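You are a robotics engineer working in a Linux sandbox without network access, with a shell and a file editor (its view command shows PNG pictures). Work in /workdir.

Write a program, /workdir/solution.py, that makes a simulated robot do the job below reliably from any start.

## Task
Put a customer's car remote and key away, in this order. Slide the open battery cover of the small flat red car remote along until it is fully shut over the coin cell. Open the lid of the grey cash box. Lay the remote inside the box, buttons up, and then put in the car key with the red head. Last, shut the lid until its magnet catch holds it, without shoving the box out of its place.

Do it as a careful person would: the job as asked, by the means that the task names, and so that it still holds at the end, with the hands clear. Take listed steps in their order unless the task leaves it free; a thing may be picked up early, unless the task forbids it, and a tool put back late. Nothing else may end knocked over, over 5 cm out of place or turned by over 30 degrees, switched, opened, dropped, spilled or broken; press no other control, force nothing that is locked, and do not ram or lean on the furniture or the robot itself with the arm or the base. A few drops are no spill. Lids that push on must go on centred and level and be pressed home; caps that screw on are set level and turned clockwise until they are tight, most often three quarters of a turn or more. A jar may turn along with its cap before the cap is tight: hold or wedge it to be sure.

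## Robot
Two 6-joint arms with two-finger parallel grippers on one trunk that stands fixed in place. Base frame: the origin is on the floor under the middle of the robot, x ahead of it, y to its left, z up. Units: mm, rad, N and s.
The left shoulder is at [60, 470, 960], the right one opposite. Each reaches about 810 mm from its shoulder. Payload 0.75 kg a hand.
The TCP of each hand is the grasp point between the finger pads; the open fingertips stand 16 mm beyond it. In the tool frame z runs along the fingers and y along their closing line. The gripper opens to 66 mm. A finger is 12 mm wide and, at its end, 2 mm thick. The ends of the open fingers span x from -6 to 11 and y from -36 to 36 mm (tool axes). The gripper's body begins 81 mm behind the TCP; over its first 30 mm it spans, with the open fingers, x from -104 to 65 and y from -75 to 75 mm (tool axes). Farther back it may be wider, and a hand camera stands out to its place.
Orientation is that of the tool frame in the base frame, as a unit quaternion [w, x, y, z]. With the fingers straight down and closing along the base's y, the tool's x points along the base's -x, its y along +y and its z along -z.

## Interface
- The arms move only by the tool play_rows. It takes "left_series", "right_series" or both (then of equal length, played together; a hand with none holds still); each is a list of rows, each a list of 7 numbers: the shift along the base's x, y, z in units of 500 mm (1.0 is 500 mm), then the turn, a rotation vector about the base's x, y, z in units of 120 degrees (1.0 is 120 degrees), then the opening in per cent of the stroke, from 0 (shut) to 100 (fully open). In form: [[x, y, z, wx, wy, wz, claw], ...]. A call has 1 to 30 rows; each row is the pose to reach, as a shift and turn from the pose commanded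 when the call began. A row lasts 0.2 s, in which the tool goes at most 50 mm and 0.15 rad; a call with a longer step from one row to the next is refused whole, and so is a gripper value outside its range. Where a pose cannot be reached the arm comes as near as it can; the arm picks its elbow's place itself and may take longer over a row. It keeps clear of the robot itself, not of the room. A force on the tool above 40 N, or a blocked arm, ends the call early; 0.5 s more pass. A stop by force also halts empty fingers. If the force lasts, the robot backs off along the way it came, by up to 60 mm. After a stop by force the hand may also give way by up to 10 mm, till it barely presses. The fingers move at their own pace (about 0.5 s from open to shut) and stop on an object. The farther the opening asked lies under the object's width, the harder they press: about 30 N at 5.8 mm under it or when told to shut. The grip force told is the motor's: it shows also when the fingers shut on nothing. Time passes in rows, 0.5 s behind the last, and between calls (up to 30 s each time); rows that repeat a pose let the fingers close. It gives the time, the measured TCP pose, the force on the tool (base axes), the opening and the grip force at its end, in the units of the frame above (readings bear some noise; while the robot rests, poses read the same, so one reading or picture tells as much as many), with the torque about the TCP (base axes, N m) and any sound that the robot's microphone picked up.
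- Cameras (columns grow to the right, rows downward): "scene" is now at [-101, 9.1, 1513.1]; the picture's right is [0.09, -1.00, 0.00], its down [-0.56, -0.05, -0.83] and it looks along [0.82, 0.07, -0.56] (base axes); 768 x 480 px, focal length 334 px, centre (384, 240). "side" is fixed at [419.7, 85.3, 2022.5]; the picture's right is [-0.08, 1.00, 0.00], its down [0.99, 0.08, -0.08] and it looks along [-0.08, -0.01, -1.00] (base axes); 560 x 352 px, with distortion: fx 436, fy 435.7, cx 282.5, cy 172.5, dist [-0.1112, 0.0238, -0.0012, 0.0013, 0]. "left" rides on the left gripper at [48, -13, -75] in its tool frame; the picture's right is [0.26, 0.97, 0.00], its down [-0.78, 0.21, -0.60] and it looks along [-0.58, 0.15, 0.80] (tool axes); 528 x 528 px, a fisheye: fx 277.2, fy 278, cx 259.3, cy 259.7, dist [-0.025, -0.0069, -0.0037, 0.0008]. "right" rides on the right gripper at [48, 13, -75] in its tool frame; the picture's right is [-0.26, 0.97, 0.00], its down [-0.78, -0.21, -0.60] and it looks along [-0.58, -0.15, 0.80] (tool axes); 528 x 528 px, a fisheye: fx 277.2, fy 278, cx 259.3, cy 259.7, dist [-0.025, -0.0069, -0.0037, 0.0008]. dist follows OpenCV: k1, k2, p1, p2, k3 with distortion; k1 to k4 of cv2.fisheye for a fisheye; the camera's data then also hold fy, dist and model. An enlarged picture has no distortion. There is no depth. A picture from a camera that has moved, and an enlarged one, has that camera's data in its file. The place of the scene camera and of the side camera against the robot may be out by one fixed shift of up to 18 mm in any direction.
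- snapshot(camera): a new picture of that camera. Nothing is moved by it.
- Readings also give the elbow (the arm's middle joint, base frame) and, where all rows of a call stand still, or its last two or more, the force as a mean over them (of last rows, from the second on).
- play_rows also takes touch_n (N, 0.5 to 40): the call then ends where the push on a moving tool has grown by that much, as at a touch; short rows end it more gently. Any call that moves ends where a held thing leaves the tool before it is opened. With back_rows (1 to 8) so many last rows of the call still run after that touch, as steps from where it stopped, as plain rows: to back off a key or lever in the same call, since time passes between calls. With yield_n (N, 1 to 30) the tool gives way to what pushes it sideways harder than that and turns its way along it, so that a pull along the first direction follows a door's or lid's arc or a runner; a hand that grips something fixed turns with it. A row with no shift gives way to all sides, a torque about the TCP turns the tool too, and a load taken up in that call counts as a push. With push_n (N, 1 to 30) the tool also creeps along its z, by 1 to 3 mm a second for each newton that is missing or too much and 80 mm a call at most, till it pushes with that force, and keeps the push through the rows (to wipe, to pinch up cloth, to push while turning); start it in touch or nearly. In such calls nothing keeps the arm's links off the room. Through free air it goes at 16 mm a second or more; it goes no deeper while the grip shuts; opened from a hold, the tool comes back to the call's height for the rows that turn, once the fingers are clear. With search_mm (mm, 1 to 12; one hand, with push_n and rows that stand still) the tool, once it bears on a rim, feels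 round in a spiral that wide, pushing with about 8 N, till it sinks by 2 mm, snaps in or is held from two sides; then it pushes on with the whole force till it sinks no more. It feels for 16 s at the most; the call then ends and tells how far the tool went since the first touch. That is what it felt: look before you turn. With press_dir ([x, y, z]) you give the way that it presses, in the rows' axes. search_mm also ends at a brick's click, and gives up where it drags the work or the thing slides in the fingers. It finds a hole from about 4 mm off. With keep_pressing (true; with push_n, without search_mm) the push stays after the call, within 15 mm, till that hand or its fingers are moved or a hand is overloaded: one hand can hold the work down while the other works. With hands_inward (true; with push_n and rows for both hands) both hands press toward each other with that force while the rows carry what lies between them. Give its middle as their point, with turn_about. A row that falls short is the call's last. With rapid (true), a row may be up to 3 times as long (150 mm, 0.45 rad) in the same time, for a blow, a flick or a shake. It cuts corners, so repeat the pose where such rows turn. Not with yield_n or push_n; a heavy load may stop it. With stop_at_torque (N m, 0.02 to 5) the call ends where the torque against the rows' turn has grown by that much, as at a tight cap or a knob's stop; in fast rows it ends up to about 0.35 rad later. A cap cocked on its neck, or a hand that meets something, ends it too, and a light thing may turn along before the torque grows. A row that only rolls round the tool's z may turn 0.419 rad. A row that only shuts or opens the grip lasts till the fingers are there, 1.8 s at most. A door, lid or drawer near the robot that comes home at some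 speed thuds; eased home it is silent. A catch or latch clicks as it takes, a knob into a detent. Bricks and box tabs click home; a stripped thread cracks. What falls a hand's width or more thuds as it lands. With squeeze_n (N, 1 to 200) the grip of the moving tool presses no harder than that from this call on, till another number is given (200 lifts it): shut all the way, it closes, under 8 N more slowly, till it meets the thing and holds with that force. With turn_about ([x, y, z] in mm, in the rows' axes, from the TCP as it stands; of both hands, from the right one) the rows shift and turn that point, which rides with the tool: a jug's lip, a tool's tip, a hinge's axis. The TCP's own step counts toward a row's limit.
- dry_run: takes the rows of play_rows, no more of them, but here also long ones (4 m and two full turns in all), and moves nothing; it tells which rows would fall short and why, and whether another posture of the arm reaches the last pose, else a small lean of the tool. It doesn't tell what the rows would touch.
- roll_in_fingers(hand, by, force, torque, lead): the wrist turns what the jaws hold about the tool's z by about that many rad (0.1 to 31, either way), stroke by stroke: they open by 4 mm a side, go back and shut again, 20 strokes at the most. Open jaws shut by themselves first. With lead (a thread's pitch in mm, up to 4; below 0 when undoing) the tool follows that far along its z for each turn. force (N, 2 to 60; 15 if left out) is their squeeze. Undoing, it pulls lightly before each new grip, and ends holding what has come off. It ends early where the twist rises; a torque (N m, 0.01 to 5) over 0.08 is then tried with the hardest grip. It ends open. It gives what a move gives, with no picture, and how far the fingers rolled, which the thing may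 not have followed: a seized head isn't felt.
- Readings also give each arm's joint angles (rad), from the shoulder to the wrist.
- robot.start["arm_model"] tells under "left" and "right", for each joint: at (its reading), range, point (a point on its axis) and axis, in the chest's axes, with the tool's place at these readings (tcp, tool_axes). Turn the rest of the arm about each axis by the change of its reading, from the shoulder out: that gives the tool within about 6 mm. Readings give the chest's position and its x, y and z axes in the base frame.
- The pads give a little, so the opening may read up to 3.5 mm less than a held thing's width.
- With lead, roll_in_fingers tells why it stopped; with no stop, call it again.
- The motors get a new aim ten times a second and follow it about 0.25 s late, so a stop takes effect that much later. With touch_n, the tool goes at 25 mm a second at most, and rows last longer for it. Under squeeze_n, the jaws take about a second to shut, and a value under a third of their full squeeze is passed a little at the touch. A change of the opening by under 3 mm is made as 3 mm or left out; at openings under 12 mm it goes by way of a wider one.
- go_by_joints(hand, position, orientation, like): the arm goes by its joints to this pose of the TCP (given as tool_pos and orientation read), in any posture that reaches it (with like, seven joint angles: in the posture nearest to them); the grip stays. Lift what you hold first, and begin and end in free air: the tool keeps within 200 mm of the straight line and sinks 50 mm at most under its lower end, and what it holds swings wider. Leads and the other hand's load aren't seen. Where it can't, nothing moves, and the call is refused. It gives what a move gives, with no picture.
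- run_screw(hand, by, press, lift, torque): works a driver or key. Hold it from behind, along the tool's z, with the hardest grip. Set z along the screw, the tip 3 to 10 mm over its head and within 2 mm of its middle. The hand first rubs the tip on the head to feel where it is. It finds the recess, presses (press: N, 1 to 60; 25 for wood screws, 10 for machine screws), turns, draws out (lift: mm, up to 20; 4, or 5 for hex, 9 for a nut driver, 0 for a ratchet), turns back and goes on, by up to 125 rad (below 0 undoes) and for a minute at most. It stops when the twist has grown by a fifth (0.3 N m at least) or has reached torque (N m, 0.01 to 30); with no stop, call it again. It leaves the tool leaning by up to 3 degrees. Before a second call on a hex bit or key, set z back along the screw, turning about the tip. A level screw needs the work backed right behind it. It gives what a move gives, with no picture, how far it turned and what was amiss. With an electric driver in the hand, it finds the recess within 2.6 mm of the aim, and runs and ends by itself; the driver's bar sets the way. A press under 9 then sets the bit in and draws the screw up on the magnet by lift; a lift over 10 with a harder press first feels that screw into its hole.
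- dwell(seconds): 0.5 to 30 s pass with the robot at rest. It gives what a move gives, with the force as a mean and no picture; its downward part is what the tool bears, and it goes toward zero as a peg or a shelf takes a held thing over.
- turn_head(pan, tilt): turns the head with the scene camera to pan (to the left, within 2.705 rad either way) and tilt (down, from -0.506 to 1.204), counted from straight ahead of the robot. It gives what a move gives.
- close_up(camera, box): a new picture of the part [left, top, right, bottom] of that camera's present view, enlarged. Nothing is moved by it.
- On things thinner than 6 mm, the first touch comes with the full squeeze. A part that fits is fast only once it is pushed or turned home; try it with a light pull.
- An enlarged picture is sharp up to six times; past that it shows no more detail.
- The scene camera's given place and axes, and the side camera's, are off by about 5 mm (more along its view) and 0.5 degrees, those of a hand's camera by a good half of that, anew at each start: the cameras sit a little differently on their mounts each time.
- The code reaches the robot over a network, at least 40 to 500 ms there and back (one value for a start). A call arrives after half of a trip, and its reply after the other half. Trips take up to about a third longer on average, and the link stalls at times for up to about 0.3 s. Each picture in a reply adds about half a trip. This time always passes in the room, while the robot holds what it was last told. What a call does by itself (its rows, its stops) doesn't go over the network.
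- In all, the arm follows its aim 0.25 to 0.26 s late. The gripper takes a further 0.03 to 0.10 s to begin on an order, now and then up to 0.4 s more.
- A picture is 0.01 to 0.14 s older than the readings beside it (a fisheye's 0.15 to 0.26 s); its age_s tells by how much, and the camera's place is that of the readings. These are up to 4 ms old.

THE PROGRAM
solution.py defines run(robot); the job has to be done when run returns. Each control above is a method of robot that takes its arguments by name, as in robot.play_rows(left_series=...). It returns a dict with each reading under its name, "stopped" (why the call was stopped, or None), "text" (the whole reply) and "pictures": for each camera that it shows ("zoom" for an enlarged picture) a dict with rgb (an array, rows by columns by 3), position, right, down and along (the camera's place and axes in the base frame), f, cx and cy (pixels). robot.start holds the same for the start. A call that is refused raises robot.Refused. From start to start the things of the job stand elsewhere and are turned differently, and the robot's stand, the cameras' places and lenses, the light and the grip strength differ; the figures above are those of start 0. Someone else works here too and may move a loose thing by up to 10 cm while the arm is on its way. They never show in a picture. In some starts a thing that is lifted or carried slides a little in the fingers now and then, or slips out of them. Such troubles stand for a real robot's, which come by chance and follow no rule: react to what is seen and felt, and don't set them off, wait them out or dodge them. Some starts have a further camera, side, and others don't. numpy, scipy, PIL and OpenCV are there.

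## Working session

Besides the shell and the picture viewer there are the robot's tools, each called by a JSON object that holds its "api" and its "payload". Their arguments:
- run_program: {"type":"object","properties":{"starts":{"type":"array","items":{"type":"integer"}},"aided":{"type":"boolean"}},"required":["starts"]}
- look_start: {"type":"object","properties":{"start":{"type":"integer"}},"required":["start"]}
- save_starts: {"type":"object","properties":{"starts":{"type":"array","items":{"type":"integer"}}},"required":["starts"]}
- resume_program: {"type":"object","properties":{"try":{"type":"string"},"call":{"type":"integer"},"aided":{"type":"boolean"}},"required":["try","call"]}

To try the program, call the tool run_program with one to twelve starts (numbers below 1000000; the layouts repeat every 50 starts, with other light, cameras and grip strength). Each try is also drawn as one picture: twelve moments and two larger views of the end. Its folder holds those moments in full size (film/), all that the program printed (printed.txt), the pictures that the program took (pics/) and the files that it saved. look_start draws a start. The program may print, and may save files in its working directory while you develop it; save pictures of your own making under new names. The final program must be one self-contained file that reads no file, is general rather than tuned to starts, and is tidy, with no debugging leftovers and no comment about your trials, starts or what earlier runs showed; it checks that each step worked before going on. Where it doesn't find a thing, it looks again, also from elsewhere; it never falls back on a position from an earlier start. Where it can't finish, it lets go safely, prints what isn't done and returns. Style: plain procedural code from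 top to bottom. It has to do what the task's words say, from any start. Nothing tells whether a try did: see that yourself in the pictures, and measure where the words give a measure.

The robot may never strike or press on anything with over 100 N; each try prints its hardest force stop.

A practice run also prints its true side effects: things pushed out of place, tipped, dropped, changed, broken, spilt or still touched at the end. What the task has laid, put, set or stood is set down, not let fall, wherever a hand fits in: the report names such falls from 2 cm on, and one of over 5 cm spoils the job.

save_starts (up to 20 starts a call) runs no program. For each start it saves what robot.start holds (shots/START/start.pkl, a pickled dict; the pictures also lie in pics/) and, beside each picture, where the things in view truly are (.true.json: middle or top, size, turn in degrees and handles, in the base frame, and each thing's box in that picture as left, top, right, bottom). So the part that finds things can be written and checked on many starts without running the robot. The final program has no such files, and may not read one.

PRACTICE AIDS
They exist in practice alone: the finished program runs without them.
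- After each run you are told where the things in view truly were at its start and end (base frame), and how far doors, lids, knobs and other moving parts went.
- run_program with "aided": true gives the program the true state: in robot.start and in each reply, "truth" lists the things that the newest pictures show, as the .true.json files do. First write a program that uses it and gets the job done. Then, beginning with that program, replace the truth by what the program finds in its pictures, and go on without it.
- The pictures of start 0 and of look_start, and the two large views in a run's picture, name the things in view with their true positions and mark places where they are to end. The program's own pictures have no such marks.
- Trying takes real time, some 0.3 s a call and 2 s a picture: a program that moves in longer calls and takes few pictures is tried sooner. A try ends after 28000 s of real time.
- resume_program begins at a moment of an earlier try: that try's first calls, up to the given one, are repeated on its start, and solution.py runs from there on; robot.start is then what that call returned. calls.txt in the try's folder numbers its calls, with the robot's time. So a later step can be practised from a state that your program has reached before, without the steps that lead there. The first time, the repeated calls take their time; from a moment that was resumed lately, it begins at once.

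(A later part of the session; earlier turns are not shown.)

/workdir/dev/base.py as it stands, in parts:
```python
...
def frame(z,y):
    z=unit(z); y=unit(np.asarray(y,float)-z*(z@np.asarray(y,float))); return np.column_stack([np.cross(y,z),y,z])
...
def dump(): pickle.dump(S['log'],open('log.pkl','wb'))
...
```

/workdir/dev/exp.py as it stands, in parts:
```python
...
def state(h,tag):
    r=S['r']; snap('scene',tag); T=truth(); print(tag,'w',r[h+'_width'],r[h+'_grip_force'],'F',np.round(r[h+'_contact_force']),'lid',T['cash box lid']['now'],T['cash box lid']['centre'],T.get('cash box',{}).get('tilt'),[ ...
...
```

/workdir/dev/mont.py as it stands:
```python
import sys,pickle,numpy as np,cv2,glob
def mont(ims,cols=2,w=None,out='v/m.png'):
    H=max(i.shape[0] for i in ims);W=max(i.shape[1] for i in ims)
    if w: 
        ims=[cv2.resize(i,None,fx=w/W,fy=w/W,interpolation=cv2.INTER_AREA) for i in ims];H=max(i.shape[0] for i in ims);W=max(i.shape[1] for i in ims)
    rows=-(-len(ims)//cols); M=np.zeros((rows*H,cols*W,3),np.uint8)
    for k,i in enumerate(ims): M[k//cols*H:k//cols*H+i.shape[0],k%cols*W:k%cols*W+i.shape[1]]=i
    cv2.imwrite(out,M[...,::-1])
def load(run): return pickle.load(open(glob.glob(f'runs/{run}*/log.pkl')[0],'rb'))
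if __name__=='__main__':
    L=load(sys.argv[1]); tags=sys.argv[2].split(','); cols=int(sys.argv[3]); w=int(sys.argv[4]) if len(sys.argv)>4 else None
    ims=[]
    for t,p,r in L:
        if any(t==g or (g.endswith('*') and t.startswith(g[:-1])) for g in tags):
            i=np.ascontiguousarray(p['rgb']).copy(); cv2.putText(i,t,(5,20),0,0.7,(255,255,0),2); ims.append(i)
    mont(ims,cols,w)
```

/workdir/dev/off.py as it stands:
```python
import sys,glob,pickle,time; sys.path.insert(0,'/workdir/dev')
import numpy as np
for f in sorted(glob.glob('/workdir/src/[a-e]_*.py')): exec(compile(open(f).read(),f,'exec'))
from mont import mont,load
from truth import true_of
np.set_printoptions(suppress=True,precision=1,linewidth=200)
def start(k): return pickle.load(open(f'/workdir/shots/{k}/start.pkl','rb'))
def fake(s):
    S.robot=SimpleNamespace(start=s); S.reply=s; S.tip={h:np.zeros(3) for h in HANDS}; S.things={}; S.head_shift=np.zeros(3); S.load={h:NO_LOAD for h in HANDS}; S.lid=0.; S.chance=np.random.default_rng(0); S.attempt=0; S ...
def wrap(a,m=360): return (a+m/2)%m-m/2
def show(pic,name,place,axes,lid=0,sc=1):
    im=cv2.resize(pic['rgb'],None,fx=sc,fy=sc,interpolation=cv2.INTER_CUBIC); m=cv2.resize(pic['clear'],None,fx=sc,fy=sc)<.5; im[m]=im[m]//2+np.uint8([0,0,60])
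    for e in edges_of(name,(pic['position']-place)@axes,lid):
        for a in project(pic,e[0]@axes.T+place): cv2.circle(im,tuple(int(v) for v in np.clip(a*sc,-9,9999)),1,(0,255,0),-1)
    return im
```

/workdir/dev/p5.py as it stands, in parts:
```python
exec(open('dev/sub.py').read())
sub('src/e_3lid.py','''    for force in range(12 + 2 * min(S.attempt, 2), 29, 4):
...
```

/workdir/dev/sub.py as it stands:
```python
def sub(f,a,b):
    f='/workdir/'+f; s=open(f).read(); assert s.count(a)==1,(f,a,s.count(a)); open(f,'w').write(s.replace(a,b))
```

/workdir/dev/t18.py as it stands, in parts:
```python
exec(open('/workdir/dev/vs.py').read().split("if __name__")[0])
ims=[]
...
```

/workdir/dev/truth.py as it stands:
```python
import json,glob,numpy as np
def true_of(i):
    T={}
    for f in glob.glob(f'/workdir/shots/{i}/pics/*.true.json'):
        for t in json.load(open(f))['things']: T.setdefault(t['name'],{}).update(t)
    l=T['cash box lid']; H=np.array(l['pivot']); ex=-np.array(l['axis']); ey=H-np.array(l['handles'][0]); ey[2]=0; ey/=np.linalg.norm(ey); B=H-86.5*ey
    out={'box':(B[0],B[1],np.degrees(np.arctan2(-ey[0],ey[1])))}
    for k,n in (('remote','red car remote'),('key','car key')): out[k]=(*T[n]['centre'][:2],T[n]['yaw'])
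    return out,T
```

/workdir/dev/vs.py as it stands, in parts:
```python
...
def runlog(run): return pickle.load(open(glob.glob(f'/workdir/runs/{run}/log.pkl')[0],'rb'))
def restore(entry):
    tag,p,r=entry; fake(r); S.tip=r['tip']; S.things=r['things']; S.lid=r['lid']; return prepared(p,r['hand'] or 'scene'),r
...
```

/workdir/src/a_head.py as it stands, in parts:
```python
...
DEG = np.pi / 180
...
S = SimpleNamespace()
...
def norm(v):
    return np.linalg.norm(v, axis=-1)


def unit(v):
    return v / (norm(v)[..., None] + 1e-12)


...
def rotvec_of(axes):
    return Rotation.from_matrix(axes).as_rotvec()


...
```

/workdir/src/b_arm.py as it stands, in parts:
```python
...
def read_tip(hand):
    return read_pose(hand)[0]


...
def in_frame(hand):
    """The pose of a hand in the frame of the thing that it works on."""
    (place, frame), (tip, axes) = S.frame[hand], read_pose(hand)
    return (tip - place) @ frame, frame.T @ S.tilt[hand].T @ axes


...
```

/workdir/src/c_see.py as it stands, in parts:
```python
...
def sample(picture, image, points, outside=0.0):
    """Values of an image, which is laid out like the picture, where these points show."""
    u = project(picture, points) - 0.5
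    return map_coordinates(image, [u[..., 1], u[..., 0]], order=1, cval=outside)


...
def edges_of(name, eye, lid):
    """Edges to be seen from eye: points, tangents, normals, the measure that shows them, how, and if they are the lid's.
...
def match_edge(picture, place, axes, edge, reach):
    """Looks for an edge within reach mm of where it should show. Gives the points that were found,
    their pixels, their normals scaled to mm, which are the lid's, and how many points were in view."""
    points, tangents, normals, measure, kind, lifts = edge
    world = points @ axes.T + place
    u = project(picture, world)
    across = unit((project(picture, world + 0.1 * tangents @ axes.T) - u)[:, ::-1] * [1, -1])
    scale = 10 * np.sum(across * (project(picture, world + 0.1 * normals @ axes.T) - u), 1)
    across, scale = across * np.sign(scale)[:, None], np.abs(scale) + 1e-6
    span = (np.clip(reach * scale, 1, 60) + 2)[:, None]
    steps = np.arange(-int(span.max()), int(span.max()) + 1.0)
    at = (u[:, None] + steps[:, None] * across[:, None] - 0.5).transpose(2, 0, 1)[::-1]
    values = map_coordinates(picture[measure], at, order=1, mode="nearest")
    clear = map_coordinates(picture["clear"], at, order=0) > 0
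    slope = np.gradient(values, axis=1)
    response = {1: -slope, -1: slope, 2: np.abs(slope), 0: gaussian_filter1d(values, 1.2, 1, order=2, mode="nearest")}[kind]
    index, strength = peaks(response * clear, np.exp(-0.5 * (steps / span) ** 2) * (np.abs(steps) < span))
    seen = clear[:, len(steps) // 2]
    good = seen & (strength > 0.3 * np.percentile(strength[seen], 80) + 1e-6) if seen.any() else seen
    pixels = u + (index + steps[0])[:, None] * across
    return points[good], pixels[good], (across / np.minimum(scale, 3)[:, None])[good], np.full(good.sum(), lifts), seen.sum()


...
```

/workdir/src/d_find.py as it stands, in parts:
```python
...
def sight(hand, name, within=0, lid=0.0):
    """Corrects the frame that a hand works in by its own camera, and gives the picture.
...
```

```bash
cd /workdir && ls runs/052_start59 runs/052_start59/film; sed -n 128,146p runs/052_start59/calls.txt | cut -c1-200; cat dev/vs.py dev/w.py; python3 dev/vs.py 400 052_start59:34,35,36,37
```

```text
runs/052_start59:
calls.txt
ckpt.pkl
film
film.png
log.pkl
log.txt
pics
printed.txt
solution.py

runs/052_start59/film:
00_0s.png
01_23s.png
02_43s.png
03_68s.png
04_92s.png
05_113s.png
06_150s.png
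07_177s.png
08_222s.png
09_278s.png
10_330s.png
11_367s.png
128 278.4 s snapshot
129 279.0 s close_up
130 284.4 s play_rows
131 286.5 s play_rows
132 286.8 s snapshot
133 291.1 s play_rows
134 291.4 s snapshot
135 297.0 s play_rows
136 302.7 s play_rows
137 304.1 s play_rows
138 306.5 s play_rows
139 311.1 s play_rows
140 311.3 s snapshot
141 311.9 s close_up
142 312.3 s snapshot
143 312.9 s close_up
144 317.9 s play_rows
145 318.1 s snapshot
146 321.4 s play_rows
exec(open('/workdir/dev/off.py').read())
def runlog(run): return pickle.load(open(glob.glob(f'/workdir/runs/{run}/log.pkl')[0],'rb'))
def restore(entry):
    tag,p,r=entry; fake(r); S.tip=r['tip']; S.things=r['things']; S.lid=r['lid']; return prepared(p,r['hand'] or 'scene'),r
def true_box(r):
    l=r['T']['cash box lid']; ex=-vec(*l['axis']); ex=unit(ex*(1,1,0)); ey=np.cross(UP,ex); H=vec(*l['pivot'])
    return vec(*(H-86.5*ey)[:2],BENCH),np.column_stack([ex,ey,UP]),l['now']*DEG
if __name__=='__main__':
    ims=[]
    for a in sys.argv[2:]:
        run,ks=a.split(':'); L=runlog(run)
        for k in ks.split(','):
            p,r=restore(L[int(k)]); h=r['hand']
            if h and 'name' in r:
                tip=read_tip(h); pl,ax=r['frame']; t=r['tilt']; im=show(p,r['name'],tip+t@(pl-tip),t@ax,r['seen_lid'])
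            else: im=p['rgb'].copy()
            cv2.putText(im,L[int(k)][0],(5,25),0,0.9,(255,255,0),2); ims.append(im)
    mont(ims,min(len(ims),4),int(sys.argv[1]))
exec(open('/workdir/dev/off.py').read())
# w.py size run:k,k  -> hand pictures cropped / scene pictures cropped round the box
ims=[]
for a in sys.argv[2:]:
    run,ks=a.split(':'); L=pickle.load(open(f'/workdir/runs/{run}/log.pkl','rb'))
    for k in ks.split(','):
        tag,p,r=L[int(k)]; im=p['rgb'].copy()
        if im.shape[1]==768:
            u=project(p,vec(*r['T']['cash box']['centre'])+30*UP).astype(int); im=im[max(u[1]-100,0):u[1]+100,u[0]-100:u[0]+100]
        im=cv2.resize(im,(528,528),interpolation=cv2.INTER_CUBIC); cv2.putText(im,tag,(5,25),0,0.9,(255,255,0),2); ims.append(im)
mont(ims,min(len(ims),4),int(sys.argv[1]))
```

View /workdir/v/m.png

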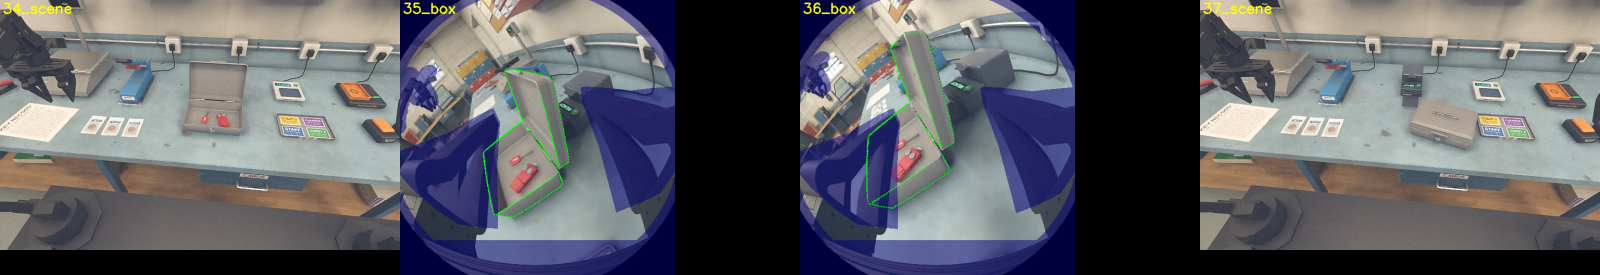

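```bash
cd /workdir && for s in 52 53 58 59 61 62 64 65; do echo "== $s"; grep -B6 -E "hold_box" runs/052_start$s/log.txt | grep -E "move|sight" | tail -n 20 | cut -c1-110 | tail -n 4; grep -B3 -A1 -E "break_catch" runs/052_start$s/log.txt | grep -v "^--" | cut -c1-100 | tail -n 5; done
```

```text
== 52
  240 sight#29 box ok q0.84 lid0 d [ 8.4 -0.5  5.6] tilt [1.5 2.8 0. ] tip [140.9 -36.6  70.7]
  243  move r at [126.6 -39.3  66. ] w0.0 g26 F[12  4 -2] e [-1.7 -0.4  1.4]
  247  move r at [123.6 -39.7  43.6] w0.0 g26 F[ 2 -1  6] e [-1.7 -0.8  0.9]
  249  move r at [121.3 -39.1  40.7] w0.0 g26 F[17  4 17] e [-0.3  0.6 -2.9]
  266  move l at [ 18.6 -79.8  65.7] w59.9 g0 F[  0 -14   4] e [ 0.1 -0.7 -3.6]
  267  move l at [ 15.5 -74.8 111.3] w60.3 g1 F[  1  -4 -13] e [-2.   0.4 -6.1]
  269  move l at [ 17.2 -71.8 129.9] w60.3 g0 F[ -2   0 -12] e [-0.9  0.5  3.8]
  269 break_catch l True 2 lid 14.8
  271  stay r at [120.3 -38.4  40.6] w0.0 g26 F[-1 -1  0]
== 53
   79 sight#15 box ok q0.88 lid0 d [-2.6 -5.8 -0.7] tilt [ 2.6 -1.6  0. ] tip [-140.4  -35.5   69.5]
   82  move l at [-123.4  -36.    69.3] w0.0 g25 F[-14  -4  -2] e [4.9 3.4 4.8]
   86  move l at [-119.1  -37.5   48.7] w0.0 g26 F[1 0 9] e [6.1 1.9 6.2]
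   88  move l at [-113.5  -35.4   48.7] w0.0 g26 F[-17  -5  16] e [3.6 2.1 0.1]
  103  move r at [-24.7 -77.9  68.6] w59.6 g0 F[ 10 -13   4] e [ 0.3 -0.7 -0.7]
  104  move r at [-26.  -75.5 105.3] w60.0 g1 F[ -1  -4 -13] e [ -1.   -2.5 -12. ]
  106  move r at [-26.  -72.1 125.2] w60.0 g1 F[ -2  -5 -12] e [-1.  -1.8 -0.9]
  106 break_catch r True 1 lid 13.4
  108  stay l at [-110.6  -35.2   48.9] w0.0 g26 F[-4 -2 -4]
== 58
   74 sight#15 box ok q1.00 lid0 d [-1.4  0.6  3.8] tilt [ 0.5 -2.3  0. ] tip [-138.9  -38.7   64.7]
   77  move l at [-126.6  -38.7   62.2] w0.0 g26 F[-11  18  -3] e [ 1.7  0.7 -2.3]
   80  move l at [-123.1  -41.6   50.4] w0.0 g25 F[ 0 -7 16] e [ 2.1 -2.2  7.9]
   82  move l at [-121.1  -41.4   50.2] w0.0 g26 F[-16  14  20] e [ 0.1  0.2 -0.2]
   93  move r at [-23.6 -72.7  63.6] w59.8 g0 F[-15 -11   2] e [ 1.4  0.4 -4.6]
   94  move r at [-25.2 -69.3 107.6] w60.2 g1 F[  1   0 -12] e [-0.2 -0.3 -8.6]
   96  move r at [-25.7 -65.5 126.4] w60.2 g0 F[  2   0 -10] e [-0.7  0.8  1.5]
   96 break_catch r True 1 lid 14.7
   97  stay l at [-119.7  -40.8   50.5] w0.0 g26 F[-1  1  0]
== 59
   89 sight#15 box ok q0.90 lid0 d [-8.4  3.3 -1.4] tilt [ 3.1 -1.9  0. ] tip [-138.4  -36.6   66.4]
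   92  move l at [-127.   -40.8   64.3] w0.0 g20 F[-2 -1 -1] e [ 1.3  0.3 -0.3]
   96  move l at [-124.1  -40.    46.8] w0.0 g20 F[-2  7 12] e [1.2 1.1 4.2]
   98  move l at [-124.   -39.7   46.5] w0.0 g19 F[-14 -14  19] e [-1.9  0.2 -0.2]
  113  move r at [-31.2 -79.7  68.2] w59.8 g0 F[14 -7  4] e [ 0.3 -0.5 -1.2]
  114  move r at [-33.4 -75.7 107.4] w60.5 g1 F[  3  -2 -11] e [-0.9 -0.5 -9.9]
  116  move r at [-33.2 -72.6 127.1] w60.3 g1 F[ -1  -3 -11] e [-1.4 -0.2  1. ]
  116 break_catch r True 1 lid 14.4
  118  stay l at [-123.6  -40.5   46.4] w0.0 g19 F[-3 -9 -4]
== 61
   85 sight#15 box ok q1.00 lid0 d [-4.5 -3.6  5.3] tilt [ 0.9 -3.2  0. ] tip [-136.3  -36.5   67.6]
   88  move l at [-126.3  -40.    64.2] w0.0 g20 F[-8 18 -1] e [ 2.  -0.2 -0.2]
   91  move l at [-123.7  -42.9   48.6] w0.0 g20 F[ -1 -10  13] e [ 1.6 -3.1  6.2]
   93  move l at [-122.4  -41.7   48.6] w0.0 g20 F[-13  10  20] e [-0.7  1.2 -0.1]
  105  move r at [-24.4 -72.3  69.7] w60.0 g0 F[-15  -8   3] e [0.6 0.7 1.5]
  107  move r at [-25.1 -68.4 110.3] w60.3 g1 F[  2   0 -12] e [-0.1  0.6 -5.9]
  108  move r at [-25.4 -65.4 126.2] w60.3 g2 F[  0   0 -11] e [-0.4  0.9  1.3]
  108 break_catch r True 1 lid 14.8
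  110  stay l at [-119.6  -40.3   48.8] w0.0 g20 F[-1  4 -2]
== 62
   81 sight#15 box ok q0.93 lid0 d [-3.8 -2.3 -4.3] tilt [3.  3.3 0. ] tip [-140.2  -34.4   73.1]
   84  move l at [-128.4  -41.9   62.5] w0.0 g26 F[ -4 -12  -1] e [-0.1 -0.9 -2.1]
   87  move l at [-124.   -39.1   47.8] w0.0 g26 F[-3  7 12] e [1.3 1.9 5.1]
   89  move l at [-124.2  -39.1   47.8] w0.0 g26 F[-13 -12  21] e [-2.2  0.   0. ]
  112  move r at [-32.4 -81.5  71.1] w59.9 g0 F[14 -8  3] e [-0.4 -1.1  1.8]
  113  move r at [-32.5 -76.6 109.6] w60.3 g1 F[-3  1 -9] e [ 0.9 -0.  -7.8]
  114  move r at [-32.4 -72.5 126.4] w60.3 g2 F[  1  -3 -11] e [0.  1.1 0.3]
  114 break_catch r True 2 lid 14.7
  116  stay l at [-122.7  -39.4   47.6] w0.0 g26 F[ 1  1 -1]
== 64
  133 sight#19 box ok q1.00 lid0 d [-2.7  7.6 -2. ] tilt [-2.5  1.2  0. ] tip [-140.7  -39.6   70.9]
  136  move l at [-127.4  -37.7   63.6] w0.0 g26 F[-6  9  0] e [ 0.9  3.3 -1. ]
  139  move l at [-123.5  -41.9   47.5] w0.0 g26 F[-1 -5 13] e [ 1.8 -0.8  4.8]
  141  move l at [-122.2  -41.3   47.4] w0.0 g25 F[-15  11  20] e [-0.7  0.6 -0.1]
  154  move r at [-26.5 -76.6  67.7] w59.8 g0 F[-10 -11   3] e [-1.5  0.5 -1.6]
  155  move r at [-24.5 -73.9 110.6] w60.1 g1 F[  2   1 -10] e [ 0.5 -0.9 -6.7]
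  157  move r at [-23.9 -70.2 128.2] w60.1 g1 F[  2  -1 -11] e [1.1 0.1 2.1]
  157 break_catch r True 1 lid 14.4
  159  stay l at [-120.4  -40.7   47.6] w0.0 g26 F[-3  6 -3]
== 65
  200 sight#29 box ok q1.00 lid0 d [-8.7 -7.6  3.4] tilt [0.2 1.4 0. ] tip [139.1 -42.9  68.1]
  203  move r at [127.3 -38.6  64.1] w0.0 g20 F[10 13  0] e [-1.   1.7 -0.3]
  206  move r at [125.  -43.2  50.1] w0.0 g20 F[ 1 -3  9] e [-0.3 -2.9  7.7]
  208  move r at [123.9 -41.1  49.8] w0.0 g20 F[15 11 22] e [ 0.9  2.1 -0.3]
  225  move l at [ 24.7 -76.5  69.4] w60.0 g0 F[ 9 -9  2] e [-0.3  0.6  0.1]
  226  move l at [ 24.5 -73.7 104.7] w60.6 g1 F[  1  -3 -12] e [ -0.5  -0.7 -12.7]
  228  move l at [ 24.6 -70.  123.5] w60.5 g1 F[ -2  -1 -11] e [-0.4  0.3 -2.5]
  228 break_catch l True 2 lid 11.6
  230  stay r at [121.  -39.9  50.2] w0.0 g20 F[-3 -4  0]
```

```bash
cd /workdir && cat > dev/shove.py <<'EOF'
import pickle,sys,glob,numpy as np
for run in sys.argv[1:]:
  for f in sorted(glob.glob(f'/workdir/runs/{run}/log.pkl')):
    L=pickle.load(open(f,'rb')); out=[]; p0=None; last=None
    for tag,p,r in L:
        l=r['T'].get('cash box lid')
        if not l: continue
        ex=-np.array(l['axis']); ey=np.cross([0,0,1],ex); c=np.array(l['pivot'])-86.5*ey
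        if p0 is None: p0,a0,last=c,np.column_stack([ex,ey]),np.zeros(2)
        d=(c-p0)@a0
        if np.linalg.norm(d-last)>3: out.append(f"{tag}@{r['clock']:.0f}:({d[0]:.0f},{d[1]:.0f})"); last=d
    print(f.split('/')[-2],' '.join(out))
EOF
python3 dev/shove.py '052*'; grep -h " plan " runs/052*/log.txt | cut -c1-170; awk '$1>=108 && $1<=150' runs/052_start61/log.txt | cut -c1-120
```

```text
052_start52 20_hold_box@148:(-6,-0) 23_break_catch@169:(-7,13) 30_hold_box@249:(-15,14) 34_box@281:(-17,16) 51_scene@466:(-14,19) 55_scene@514:(4,-6)
052_start53 16_hold_box@88:(15,1) 20_box@116:(17,4) 28_remote@201:(14,6) 41_scene@333:(4,-3)
052_start58 16_hold_box@82:(6,-2) 23_scene@140:(7,4)
052_start59 16_hold_box@98:(4,0) 23_scene@166:(4,6) 37_scene@311:(130,-35) 41_scene@366:(0,-4)
052_start61 16_hold_box@93:(6,-0) 19_break_catch@108:(9,0) 23_scene@159:(28,7) 37_scene@298:(21,5) 41_scene@339:(0,5)
052_start62 16_hold_box@89:(4,0) 24_scene@165:(4,5) 38_scene@310:(-9,1) 42_scene@339:(3,-1)
052_start64 20_hold_box@141:(5,-0) 23_break_catch@157:(8,1) 27_scene@203:(6,5) 45_scene@385:(2,6)
052_start65 20_hold_box@123:(-4,-0) 30_hold_box@208:(-10,-0) 33_break_catch@228:(-12,3) 42_remote@324:(-12,6) 47_key@383:(-9,7) 55_scene@460:(-0,3)
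  120 plan 0.6 right hold [129.3 -39.   -2.4] [-4.8  0.  -8.7] tab 25.0 [ 3.3  9.2 -2.1] way [  1.   1. 140.] [  0.   5.   0. -20.]
  218 plan 1.2 right hold [129.3 -39.   -2.4] [-4.8  0.  -8.7] tab 25.0 [-3.3  9.2 -2.1] way [  1.  -1. 140.] [  0.   5.   0. -20.]
   65 plan 0.6 left hold [-129.3  -39.4   -2.5] [ 4.8 -1.5 -8.6] tab -25.0 [ 0.   9.8 -2.1] way [ -1.  -1. 140.] [0. 5. 0. 0.]
   58 plan 1.3 left hold [-129.3  -39.4   -2.5] [ 4.8 -1.5 -8.6] tab -25.0 [ 0.   9.4 -3.4] way [ -1.   1. 140.] [0. 5. 0. 0.]
   75 plan 2.2 left hold [-129.3  -41.    -2.4] [ 4.8  0.  -8.7] tab -25.0 [-3.3  9.2 -2.1] way [ -1.  -1. 110.] [  0.   5.   0. -20.]
   66 plan 2.0 left hold [-129.3  -39.8   -2.6] [ 4.8 -3.  -8.2] tab -25.0 [ 0.   9.4 -3.4] way [ -1.   1. 140.] [-30.   5.   0.   0.]
   68 plan 1.6 left hold [-129.3  -41.    -2.4] [ 4.8  0.  -8.7] tab -25.0 [-4.9  8.5 -2.1] way [ -1.  -1. 140.] [  0.   5.   0. -20.]
  118 plan 0.3 left hold [-129.3  -41.    -2.4] [ 4.8  0.  -8.7] tab -25.0 [ 0.   9.8 -2.1] way [ -1.   1. 140.] [0. 5. 0. 0.]
  101 plan 0.9 right hold [129.3 -39.8  -2.6] [-4.8 -3.  -8.2] tab 25.0 [ 0.   9.8 -2.1] way [  1.   1. 140.] [0. 5. 0. 0.]
  184 plan 1.7 right hold [129.3 -40.3  -2.6] [-4.8 -4.4 -7.6] tab 25.0 [ 0.   9.8 -2.1] way [  1.  -1. 140.] [0. 5. 0. 0.]
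  108  move r at [-25.4 -65.4 126.2] w60.3 g2 F[  0   0 -11] e [-0.4  0.9  1.3]
  108 break_catch r True 1 lid 14.8
  110  stay l at [-119.6  -40.3   48.8] w0.0 g20 F[-1  4 -2]
  112  move l at [-143.8  -40.8   78. ] w0.0 g21 F[ 2  0 -9] e [ 0.9 -0.5 -0.8]
  118  travel l e [-2.8 -2.5 -1.4] q [-1.47, 0.6, 1.58, 1.88, 1.21, -0.89]
  118 sight#20 box ok q0.67 lid14 d [ 9.3 22.2 -2.2] tilt [ 2.  -4.5  0. ] tip [-190.7  -15.8  169. ]
  122  move l at [-150.2  -33.6  115.9] w66.1 g0 F[ 1 16  5] e [ 0.6 -3.3  3.6]
  122 sight#21 box ok q0.66 lid17 d [12.7 22.1  4.6] tilt [ 2.3 -9.7  0. ] tip [-153.9  -30.7  109.1]
  122 ajar 17 lid 17.4
  128  move l at [-104.9  -59.2  125.2] w65.2 g0 F[-8 20  5] e [-12.1  -4.4   3.3]
  130  move l at [-97.5 -44.3 145.2] w66.1 g0 F[  0 -22 -11] e [-4.6  0.4  4.9]
  132  move r at [ -23.3 -113.2  152.6] w60.0 g0 F[19  7 -4] e [ 1.6 -2.2 -2.6]
  140  move l at [-96.8 133.7 193.8] w47.3 g1 F[  1 -18  -5] e [-1.9 -0.7  5.4]
  142  move l at [-96.2 138.2 190.7] w65.8 g0 F[  0 -15  -6] e [-1.2  1.   5.4]
  144  move l at [-177.   138.8  188.1] w65.8 g0 F[ 4 13  2] e [-2.   1.6  2.7]
  146  move r at [ -24.4 -115.6  210.8] w60.0 g0 F[ 1  2 -8] e [-0.  -1.3 -3.5]
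```

```bash
cd /workdir && python3 dev/vs.py 480 052_start64:39,40 052_start61:20,21 052_start65:21,22,31,32
```

```text
(no output)
```

View /workdir/v/m.png

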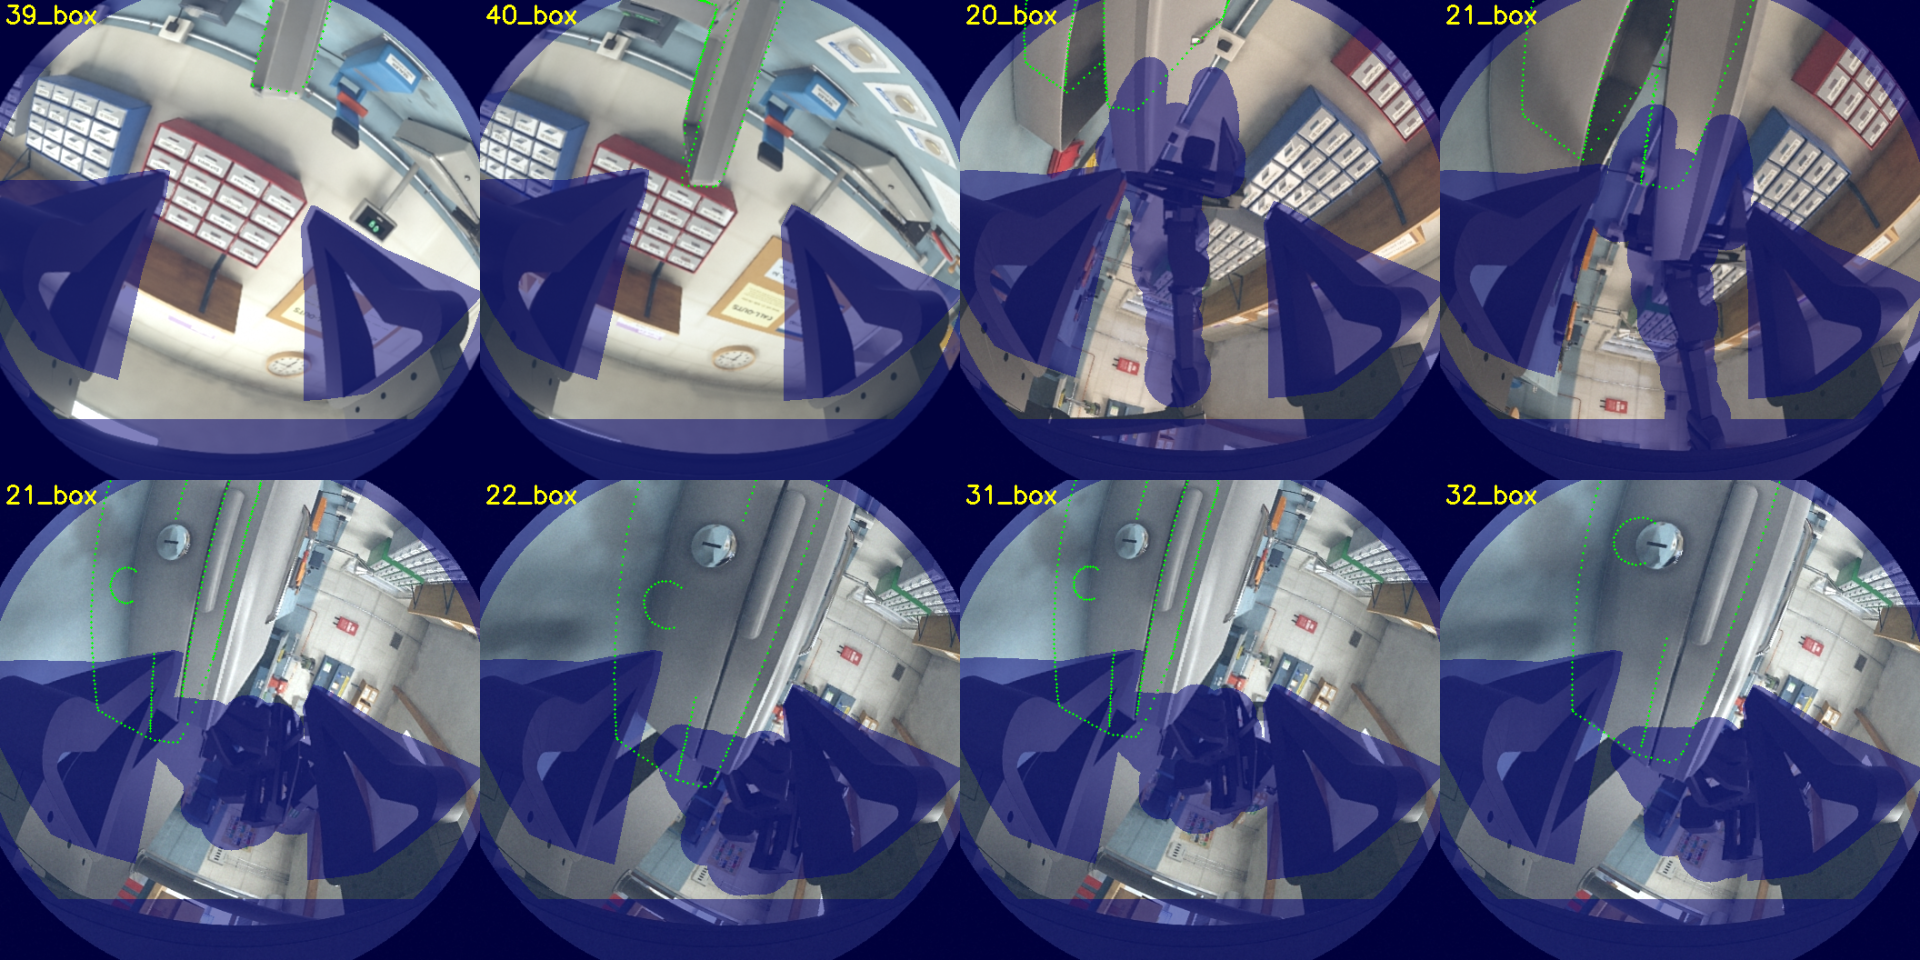

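```bash
cd /workdir && cat dev/off.py; cat > dev/rs.py <<'EOF'
exec(open('/workdir/dev/vs.py').read().split("if __name__")[0])
# rs.py size run:k,k -> replays sight offline, shows stored first fit and replayed result
ims=[]
for a in sys.argv[2:]:
    run,ks=a.split(':'); L=runlog(run)
    for k in ks.split(','):
        p,r=restore(L[int(k)]); h=r['hand']
        im=show(p,r['name'],*L[int(k)][1]['pose'],L[int(k)][1].get('lid',0)); cv2.putText(im,L[int(k)][0]+' q%.2f'%L[int(k)][1]['quality'],(5,25),0,0.9,(255,255,0),2); ims.append(im)
mont(ims,min(len(ims),4),int(sys.argv[1]))
EOF
python3 dev/rs.py 480 052_start65:21,22,31,32
```

```text
import sys,glob,pickle,time; sys.path.insert(0,'/workdir/dev')
import numpy as np
for f in sorted(glob.glob('/workdir/src/[a-e]_*.py')): exec(compile(open(f).read(),f,'exec'))
from mont import mont,load
from truth import true_of
np.set_printoptions(suppress=True,precision=1,linewidth=200)
def start(k): return pickle.load(open(f'/workdir/shots/{k}/start.pkl','rb'))
def fake(s):
    S.robot=SimpleNamespace(start=s); S.reply=s; S.tip={h:np.zeros(3) for h in HANDS}; S.things={}; S.head_shift=np.zeros(3); S.load={h:NO_LOAD for h in HANDS}; S.lid=0.; S.chance=np.random.default_rng(0); S.attempt=0; S.tilt={h:np.eye(3) for h in HANDS}
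def wrap(a,m=360): return (a+m/2)%m-m/2
def show(pic,name,place,axes,lid=0,sc=1):
    im=cv2.resize(pic['rgb'],None,fx=sc,fy=sc,interpolation=cv2.INTER_CUBIC); m=cv2.resize(pic['clear'],None,fx=sc,fy=sc)<.5; im[m]=im[m]//2+np.uint8([0,0,60])
    for e in edges_of(name,(pic['position']-place)@axes,lid):
        for a in project(pic,e[0]@axes.T+place): cv2.circle(im,tuple(int(v) for v in np.clip(a*sc,-9,9999)),1,(0,255,0),-1)
    return im
```

View /workdir/v/m.png

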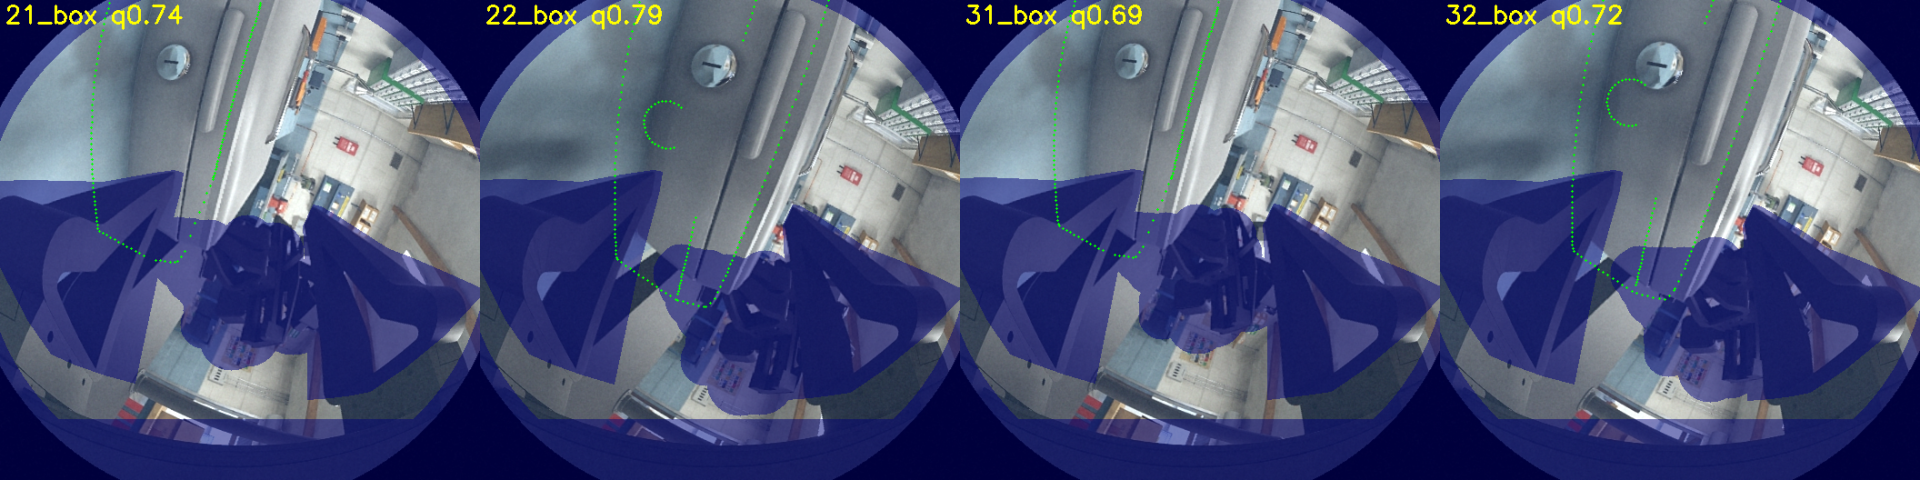

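```bash
cd /workdir && cat > dev/t27.py <<'EOF'
exec(open('/workdir/dev/vs.py').read().split("if __name__")[0])
import collections
_p=peaks; REC=[]
def peaks(a,w):
    r=_p(a,w); REC.append(r[1]); return r
st=collections.defaultdict(list); rng=np.random.default_rng(0)
for f in sorted(glob.glob('/workdir/runs/052*/log.pkl')):
    for e in pickle.load(open(f,'rb')):
        if e[2].get('name')!='box' or e[1].get('quality',0)<0.88: continue
        p,r=restore(e); pl,ax=e[1]['pose']; lid=e[1].get('lid',0); lid=lid if lid>0.05 else 0
        for tag,d in (('true',np.zeros(3)),('off',12*unit(rng.normal(size=3)))):
            for ed in edges_of('box',(p['position']-pl-d)@ax,lid):
                if not len(ed[0]): continue
                u=sample(p,p['clear'],(ed[0]@ax.T+pl+d))>0.9
                match_edge(p,pl+d,ax,ed,2); st[(ed[3],ed[4],len(ed[0])==25,tag)]+=list(REC[-1][u])
np.set_printoptions(precision=4)
for k in sorted(st): print(k,len(st[k]),np.percentile(st[k],[10,25,50,75,90]))
EOF
OMP_NUM_THREADS=1 python3 dev/t27.py
```

```text
('light', -1, False, 'off') 513 [0.0086 0.0146 0.0285 0.0877 0.1045]
('light', -1, False, 'true') 432 [0.0759 0.0856 0.0979 0.1179 0.1499]
('light', 0, False, 'off') 265 [0.0007 0.0013 0.0047 0.0404 0.0807]
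('light', 0, False, 'true') 262 [0.0143 0.0364 0.0579 0.0954 0.1229]
('light', 1, False, 'off') 59 [0.0039 0.0076 0.0255 0.2211 0.2558]
('light', 1, False, 'true') 51 [0.181  0.1938 0.2047 0.2411 0.2706]
('light', 2, False, 'off') 317 [0.0032 0.0052 0.0218 0.126  0.2158]
('light', 2, False, 'true') 313 [0.0567 0.0797 0.0944 0.1484 0.2138]
('light', 2, True, 'off') 187 [0.0059 0.0094 0.0219 0.0758 0.141 ]
('light', 2, True, 'true') 182 [0.0511 0.0856 0.1161 0.1429 0.1634]
('warm', 1, False, 'off') 5142 [0.0007 0.0016 0.0055 0.0232 0.0336]
('warm', 1, False, 'true') 5282 [0.0155 0.0227 0.0297 0.0339 0.0378]
('warm', 2, True, 'off') 187 [0.0023 0.0034 0.0057 0.0113 0.0235]
('warm', 2, True, 'true') 182 [0.0085 0.0095 0.0128 0.017  0.0224]
```

```bash
cd /workdir && cat > /tmp/ed.py <<'EOF'
exec(open('dev/sub.py').read())
sub('src/c_see.py','''    good = seen & (strength > 0.3 * np.percentile(strength[seen], 80) + 1e-6) if seen.any() else seen
''','''    faint = {"red": 1.0, "warm": 0.009, "light": 0.035 if kind else 0.013}[measure] * 280 / picture["f"]
    good = seen & (strength > max(faint, 0.3 * np.percentile(strength[seen], 80))) if seen.any() else seen
''')
EOF
python3 /tmp/ed.py; cat > dev/replay.py <<'EOF'
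exec(open('/workdir/dev/vs.py').read().split("if __name__")[0])
# replay.py out runs... : replays all box sights of runs, chained; saves overlays
from multiprocessing import Pool
def job(f):
    L=pickle.load(open(f,'rb')); lines=open(f.replace('.pkl','.txt')).read().split('\n'); state={}; out=[]
    for k,e in enumerate(L):
        if e[2].get('name')!='box': continue
        p,r=restore(e); h=r['hand']; i=[j for j,l in enumerate(lines) if f'sight#{k} ' in l][0]
        first='travel' in lines[i-1]
        if first: state[h]=(r['things']['box'],np.eye(3))
        if h not in state: continue
        S.frame={h:state[h][0]}; S.tilt[h]=state[h][1]
        globals()['snapshot']=lambda c:p
        t=time.time(); res=sight(h,'box',(50 if k<3 else 30) if first else 0,r['seen_lid']); t=time.time()-t
        state[h]=(S.frame[h],S.tilt[h]); tip=read_tip(h)
        new=in_frame(h)[0]; old=(tip-r['frame'][0])@r['frame'][1]
        im=show(p,'box',tip+S.tilt[h]@(S.frame[h][0]-tip),S.tilt[h]@S.frame[h][1],p.get('lid',0) if r['seen_lid'] else 0)
        name=f.split('/')[-2].split('start')[1]+f':{k}'
        cv2.putText(im,name+' q%.2f'%p.get('quality',0),(5,25),0,0.9,(255,255,0),2)
        out.append((name,e[1].get('quality',0),p.get('quality',0),new-old,rotvec_of(r['tilt'])/DEG,rotvec_of(S.tilt[h])/DEG,r['seen_lid']/DEG,t,first,im))
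    return out
if __name__=='__main__':
    fs=[f for a in sys.argv[2:] for f in sorted(glob.glob(f'/workdir/runs/{a}/log.pkl'))]
    R=sum(Pool(2).map(job,fs,1),[]); pickle.dump(R,open(sys.argv[1],'wb'))
    for r in R:
        if norm(r[3])>4 or r[2]<0.6: print(r[0],'A' if r[8] else ' ','q%.2f>%.2f'%r[1:3],r[3],r[4][:2],r[5][:2],'lid%.0f'%r[6])
    print(len(R),'mean t',np.mean([r[7] for r in R]),'q',np.percentile([r[2] for r in R],[5,25,50,75])*100)
EOF
cat > dev/sr.py <<'EOF'
exec(open('/workdir/dev/off.py').read())
R={r[0]:r for r in pickle.load(open(sys.argv[1],'rb'))}
mont([R[k][-1] for k in sys.argv[3:]],min(4,len(sys.argv)-3),int(sys.argv[2]))
EOF
time OMP_NUM_THREADS=1 python3 dev/replay.py /tmp/r1.pkl '052*'
```

```text
52:24 A q0.52>0.67 [ 8.3 10.9 -0.6] [ 4.6 -3.1] [ 1.3 -3.1] lid14
52:25   q0.51>0.49 [-1.4  4.5 -3.8] [ 3.6 -3.1] [ 1.  -2.7] lid14
52:28 A q0.86>0.87 [-0.4  4.7  6.5] [2.2 0.4] [-0.7 -2.2] lid0
52:29   q0.84>0.84 [-0.3  4.8  5.4] [1.5 2.8] [-1.4 -0.6] lid0
52:34 A q0.69>0.91 [35.7 28.4  5.8] [-0.5 -3.2] [ 0.3 -4.1] lid14
52:35   q0.65>0.67 [23.4 13.8 10. ] [ 1.7 -0.4] [ 1.1 -4.4] lid14
52:49 A q0.75>0.70 [  1.1  -3.  -10.1] [-0.6 -3.3] [-0.8 -2.4] lid105
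52:50   q0.62>0.66 [ 5.2 -4.  -8.3] [ 0.4 -4.4] [-0.4 -3. ] lid105
58:21   q0.79>0.66 [ 6.2 -0.5 -1.2] [-0.1 -1.4] [ 1. -3.] lid14
58:35 A q0.77>0.74 [-15.4  -2.5   0.1] [-0.9  0.4] [-0.4  0.6] lid105
59:2 A q0.82>0.72 [ 2.6  0.3 -5.1] [-2.4 -0.7] [-3.   0.2] lid0
61:20 A q0.67>0.74 [ 24.3   5.8 -18.8] [ 2.  -4.5] [-3.3 -4.9] lid14
61:21   q0.66>0.73 [ 27.3   7.9 -12.2] [ 2.3 -9.7] [-2.8 -3.5] lid14
61:36   q0.75>0.75 [-2.4 -1.3 -7.7] [-0.8 -4.7] [-0.9 -3.4] lid105
62:2 A q0.74>0.70 [ -4.8  -0.2 -15.6] [-0.7 -3.6] [-0.3 -0.5] lid0
64:25   q0.78>0.72 [-0.2 -6.1 -0.1] [-1.9 -3. ] [-2.9 -2.9] lid14
64:39 A q0.84>0.75 [-18.9  -7.9   4.7] [-3.5  4.2] [-3.3 -0.6] lid105
64:40   q0.62>0.66 [-31.4 -13.4  -1.9] [-3.3  4. ] [-3.4 -2.1] lid105
65:21 A q0.74>0.83 [ 28.7  11.3 -12.8] [7.5 2.9] [-6.4 -0. ] lid0
65:22   q0.79>0.90 [30.9 -4.9 -6. ] [5.6 3.2] [-6.   0.5] lid0
65:31 A q0.69>0.84 [ 27.9  19.2 -14.6] [7.  3.1] [-6.5 -0. ] lid0
65:32   q0.72>0.90 [ 0.2  8.5 -7.8] [6.1 3. ] [-5.8  0.7] lid0
65:34 A q0.92>0.91 [5.3 6.3 5.4] [2.5 1.4] [1.7 0.8] lid14
65:35   q0.79>0.88 [6.7 8.8 4.7] [2.5 1.3] [ 0.9 -0. ] lid14
65:46 A q0.57>0.60 [5.7 4.1 1.2] [-0.8  1. ] [-5.3  4.6] lid105
123 mean t 1.5935236147748746 q [65.2 74.1 83.7 90.8]
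real	1m49.896s
user	3m5.756s
sys	0m0.603s
```

```bash
cd /workdir && python3 dev/sr.py /tmp/r1.pkl 440 52:34 52:35 52:49 52:50 61:20 61:21 64:39 64:40 65:21 65:22 65:46 62:2
```

```text
(no output)
```

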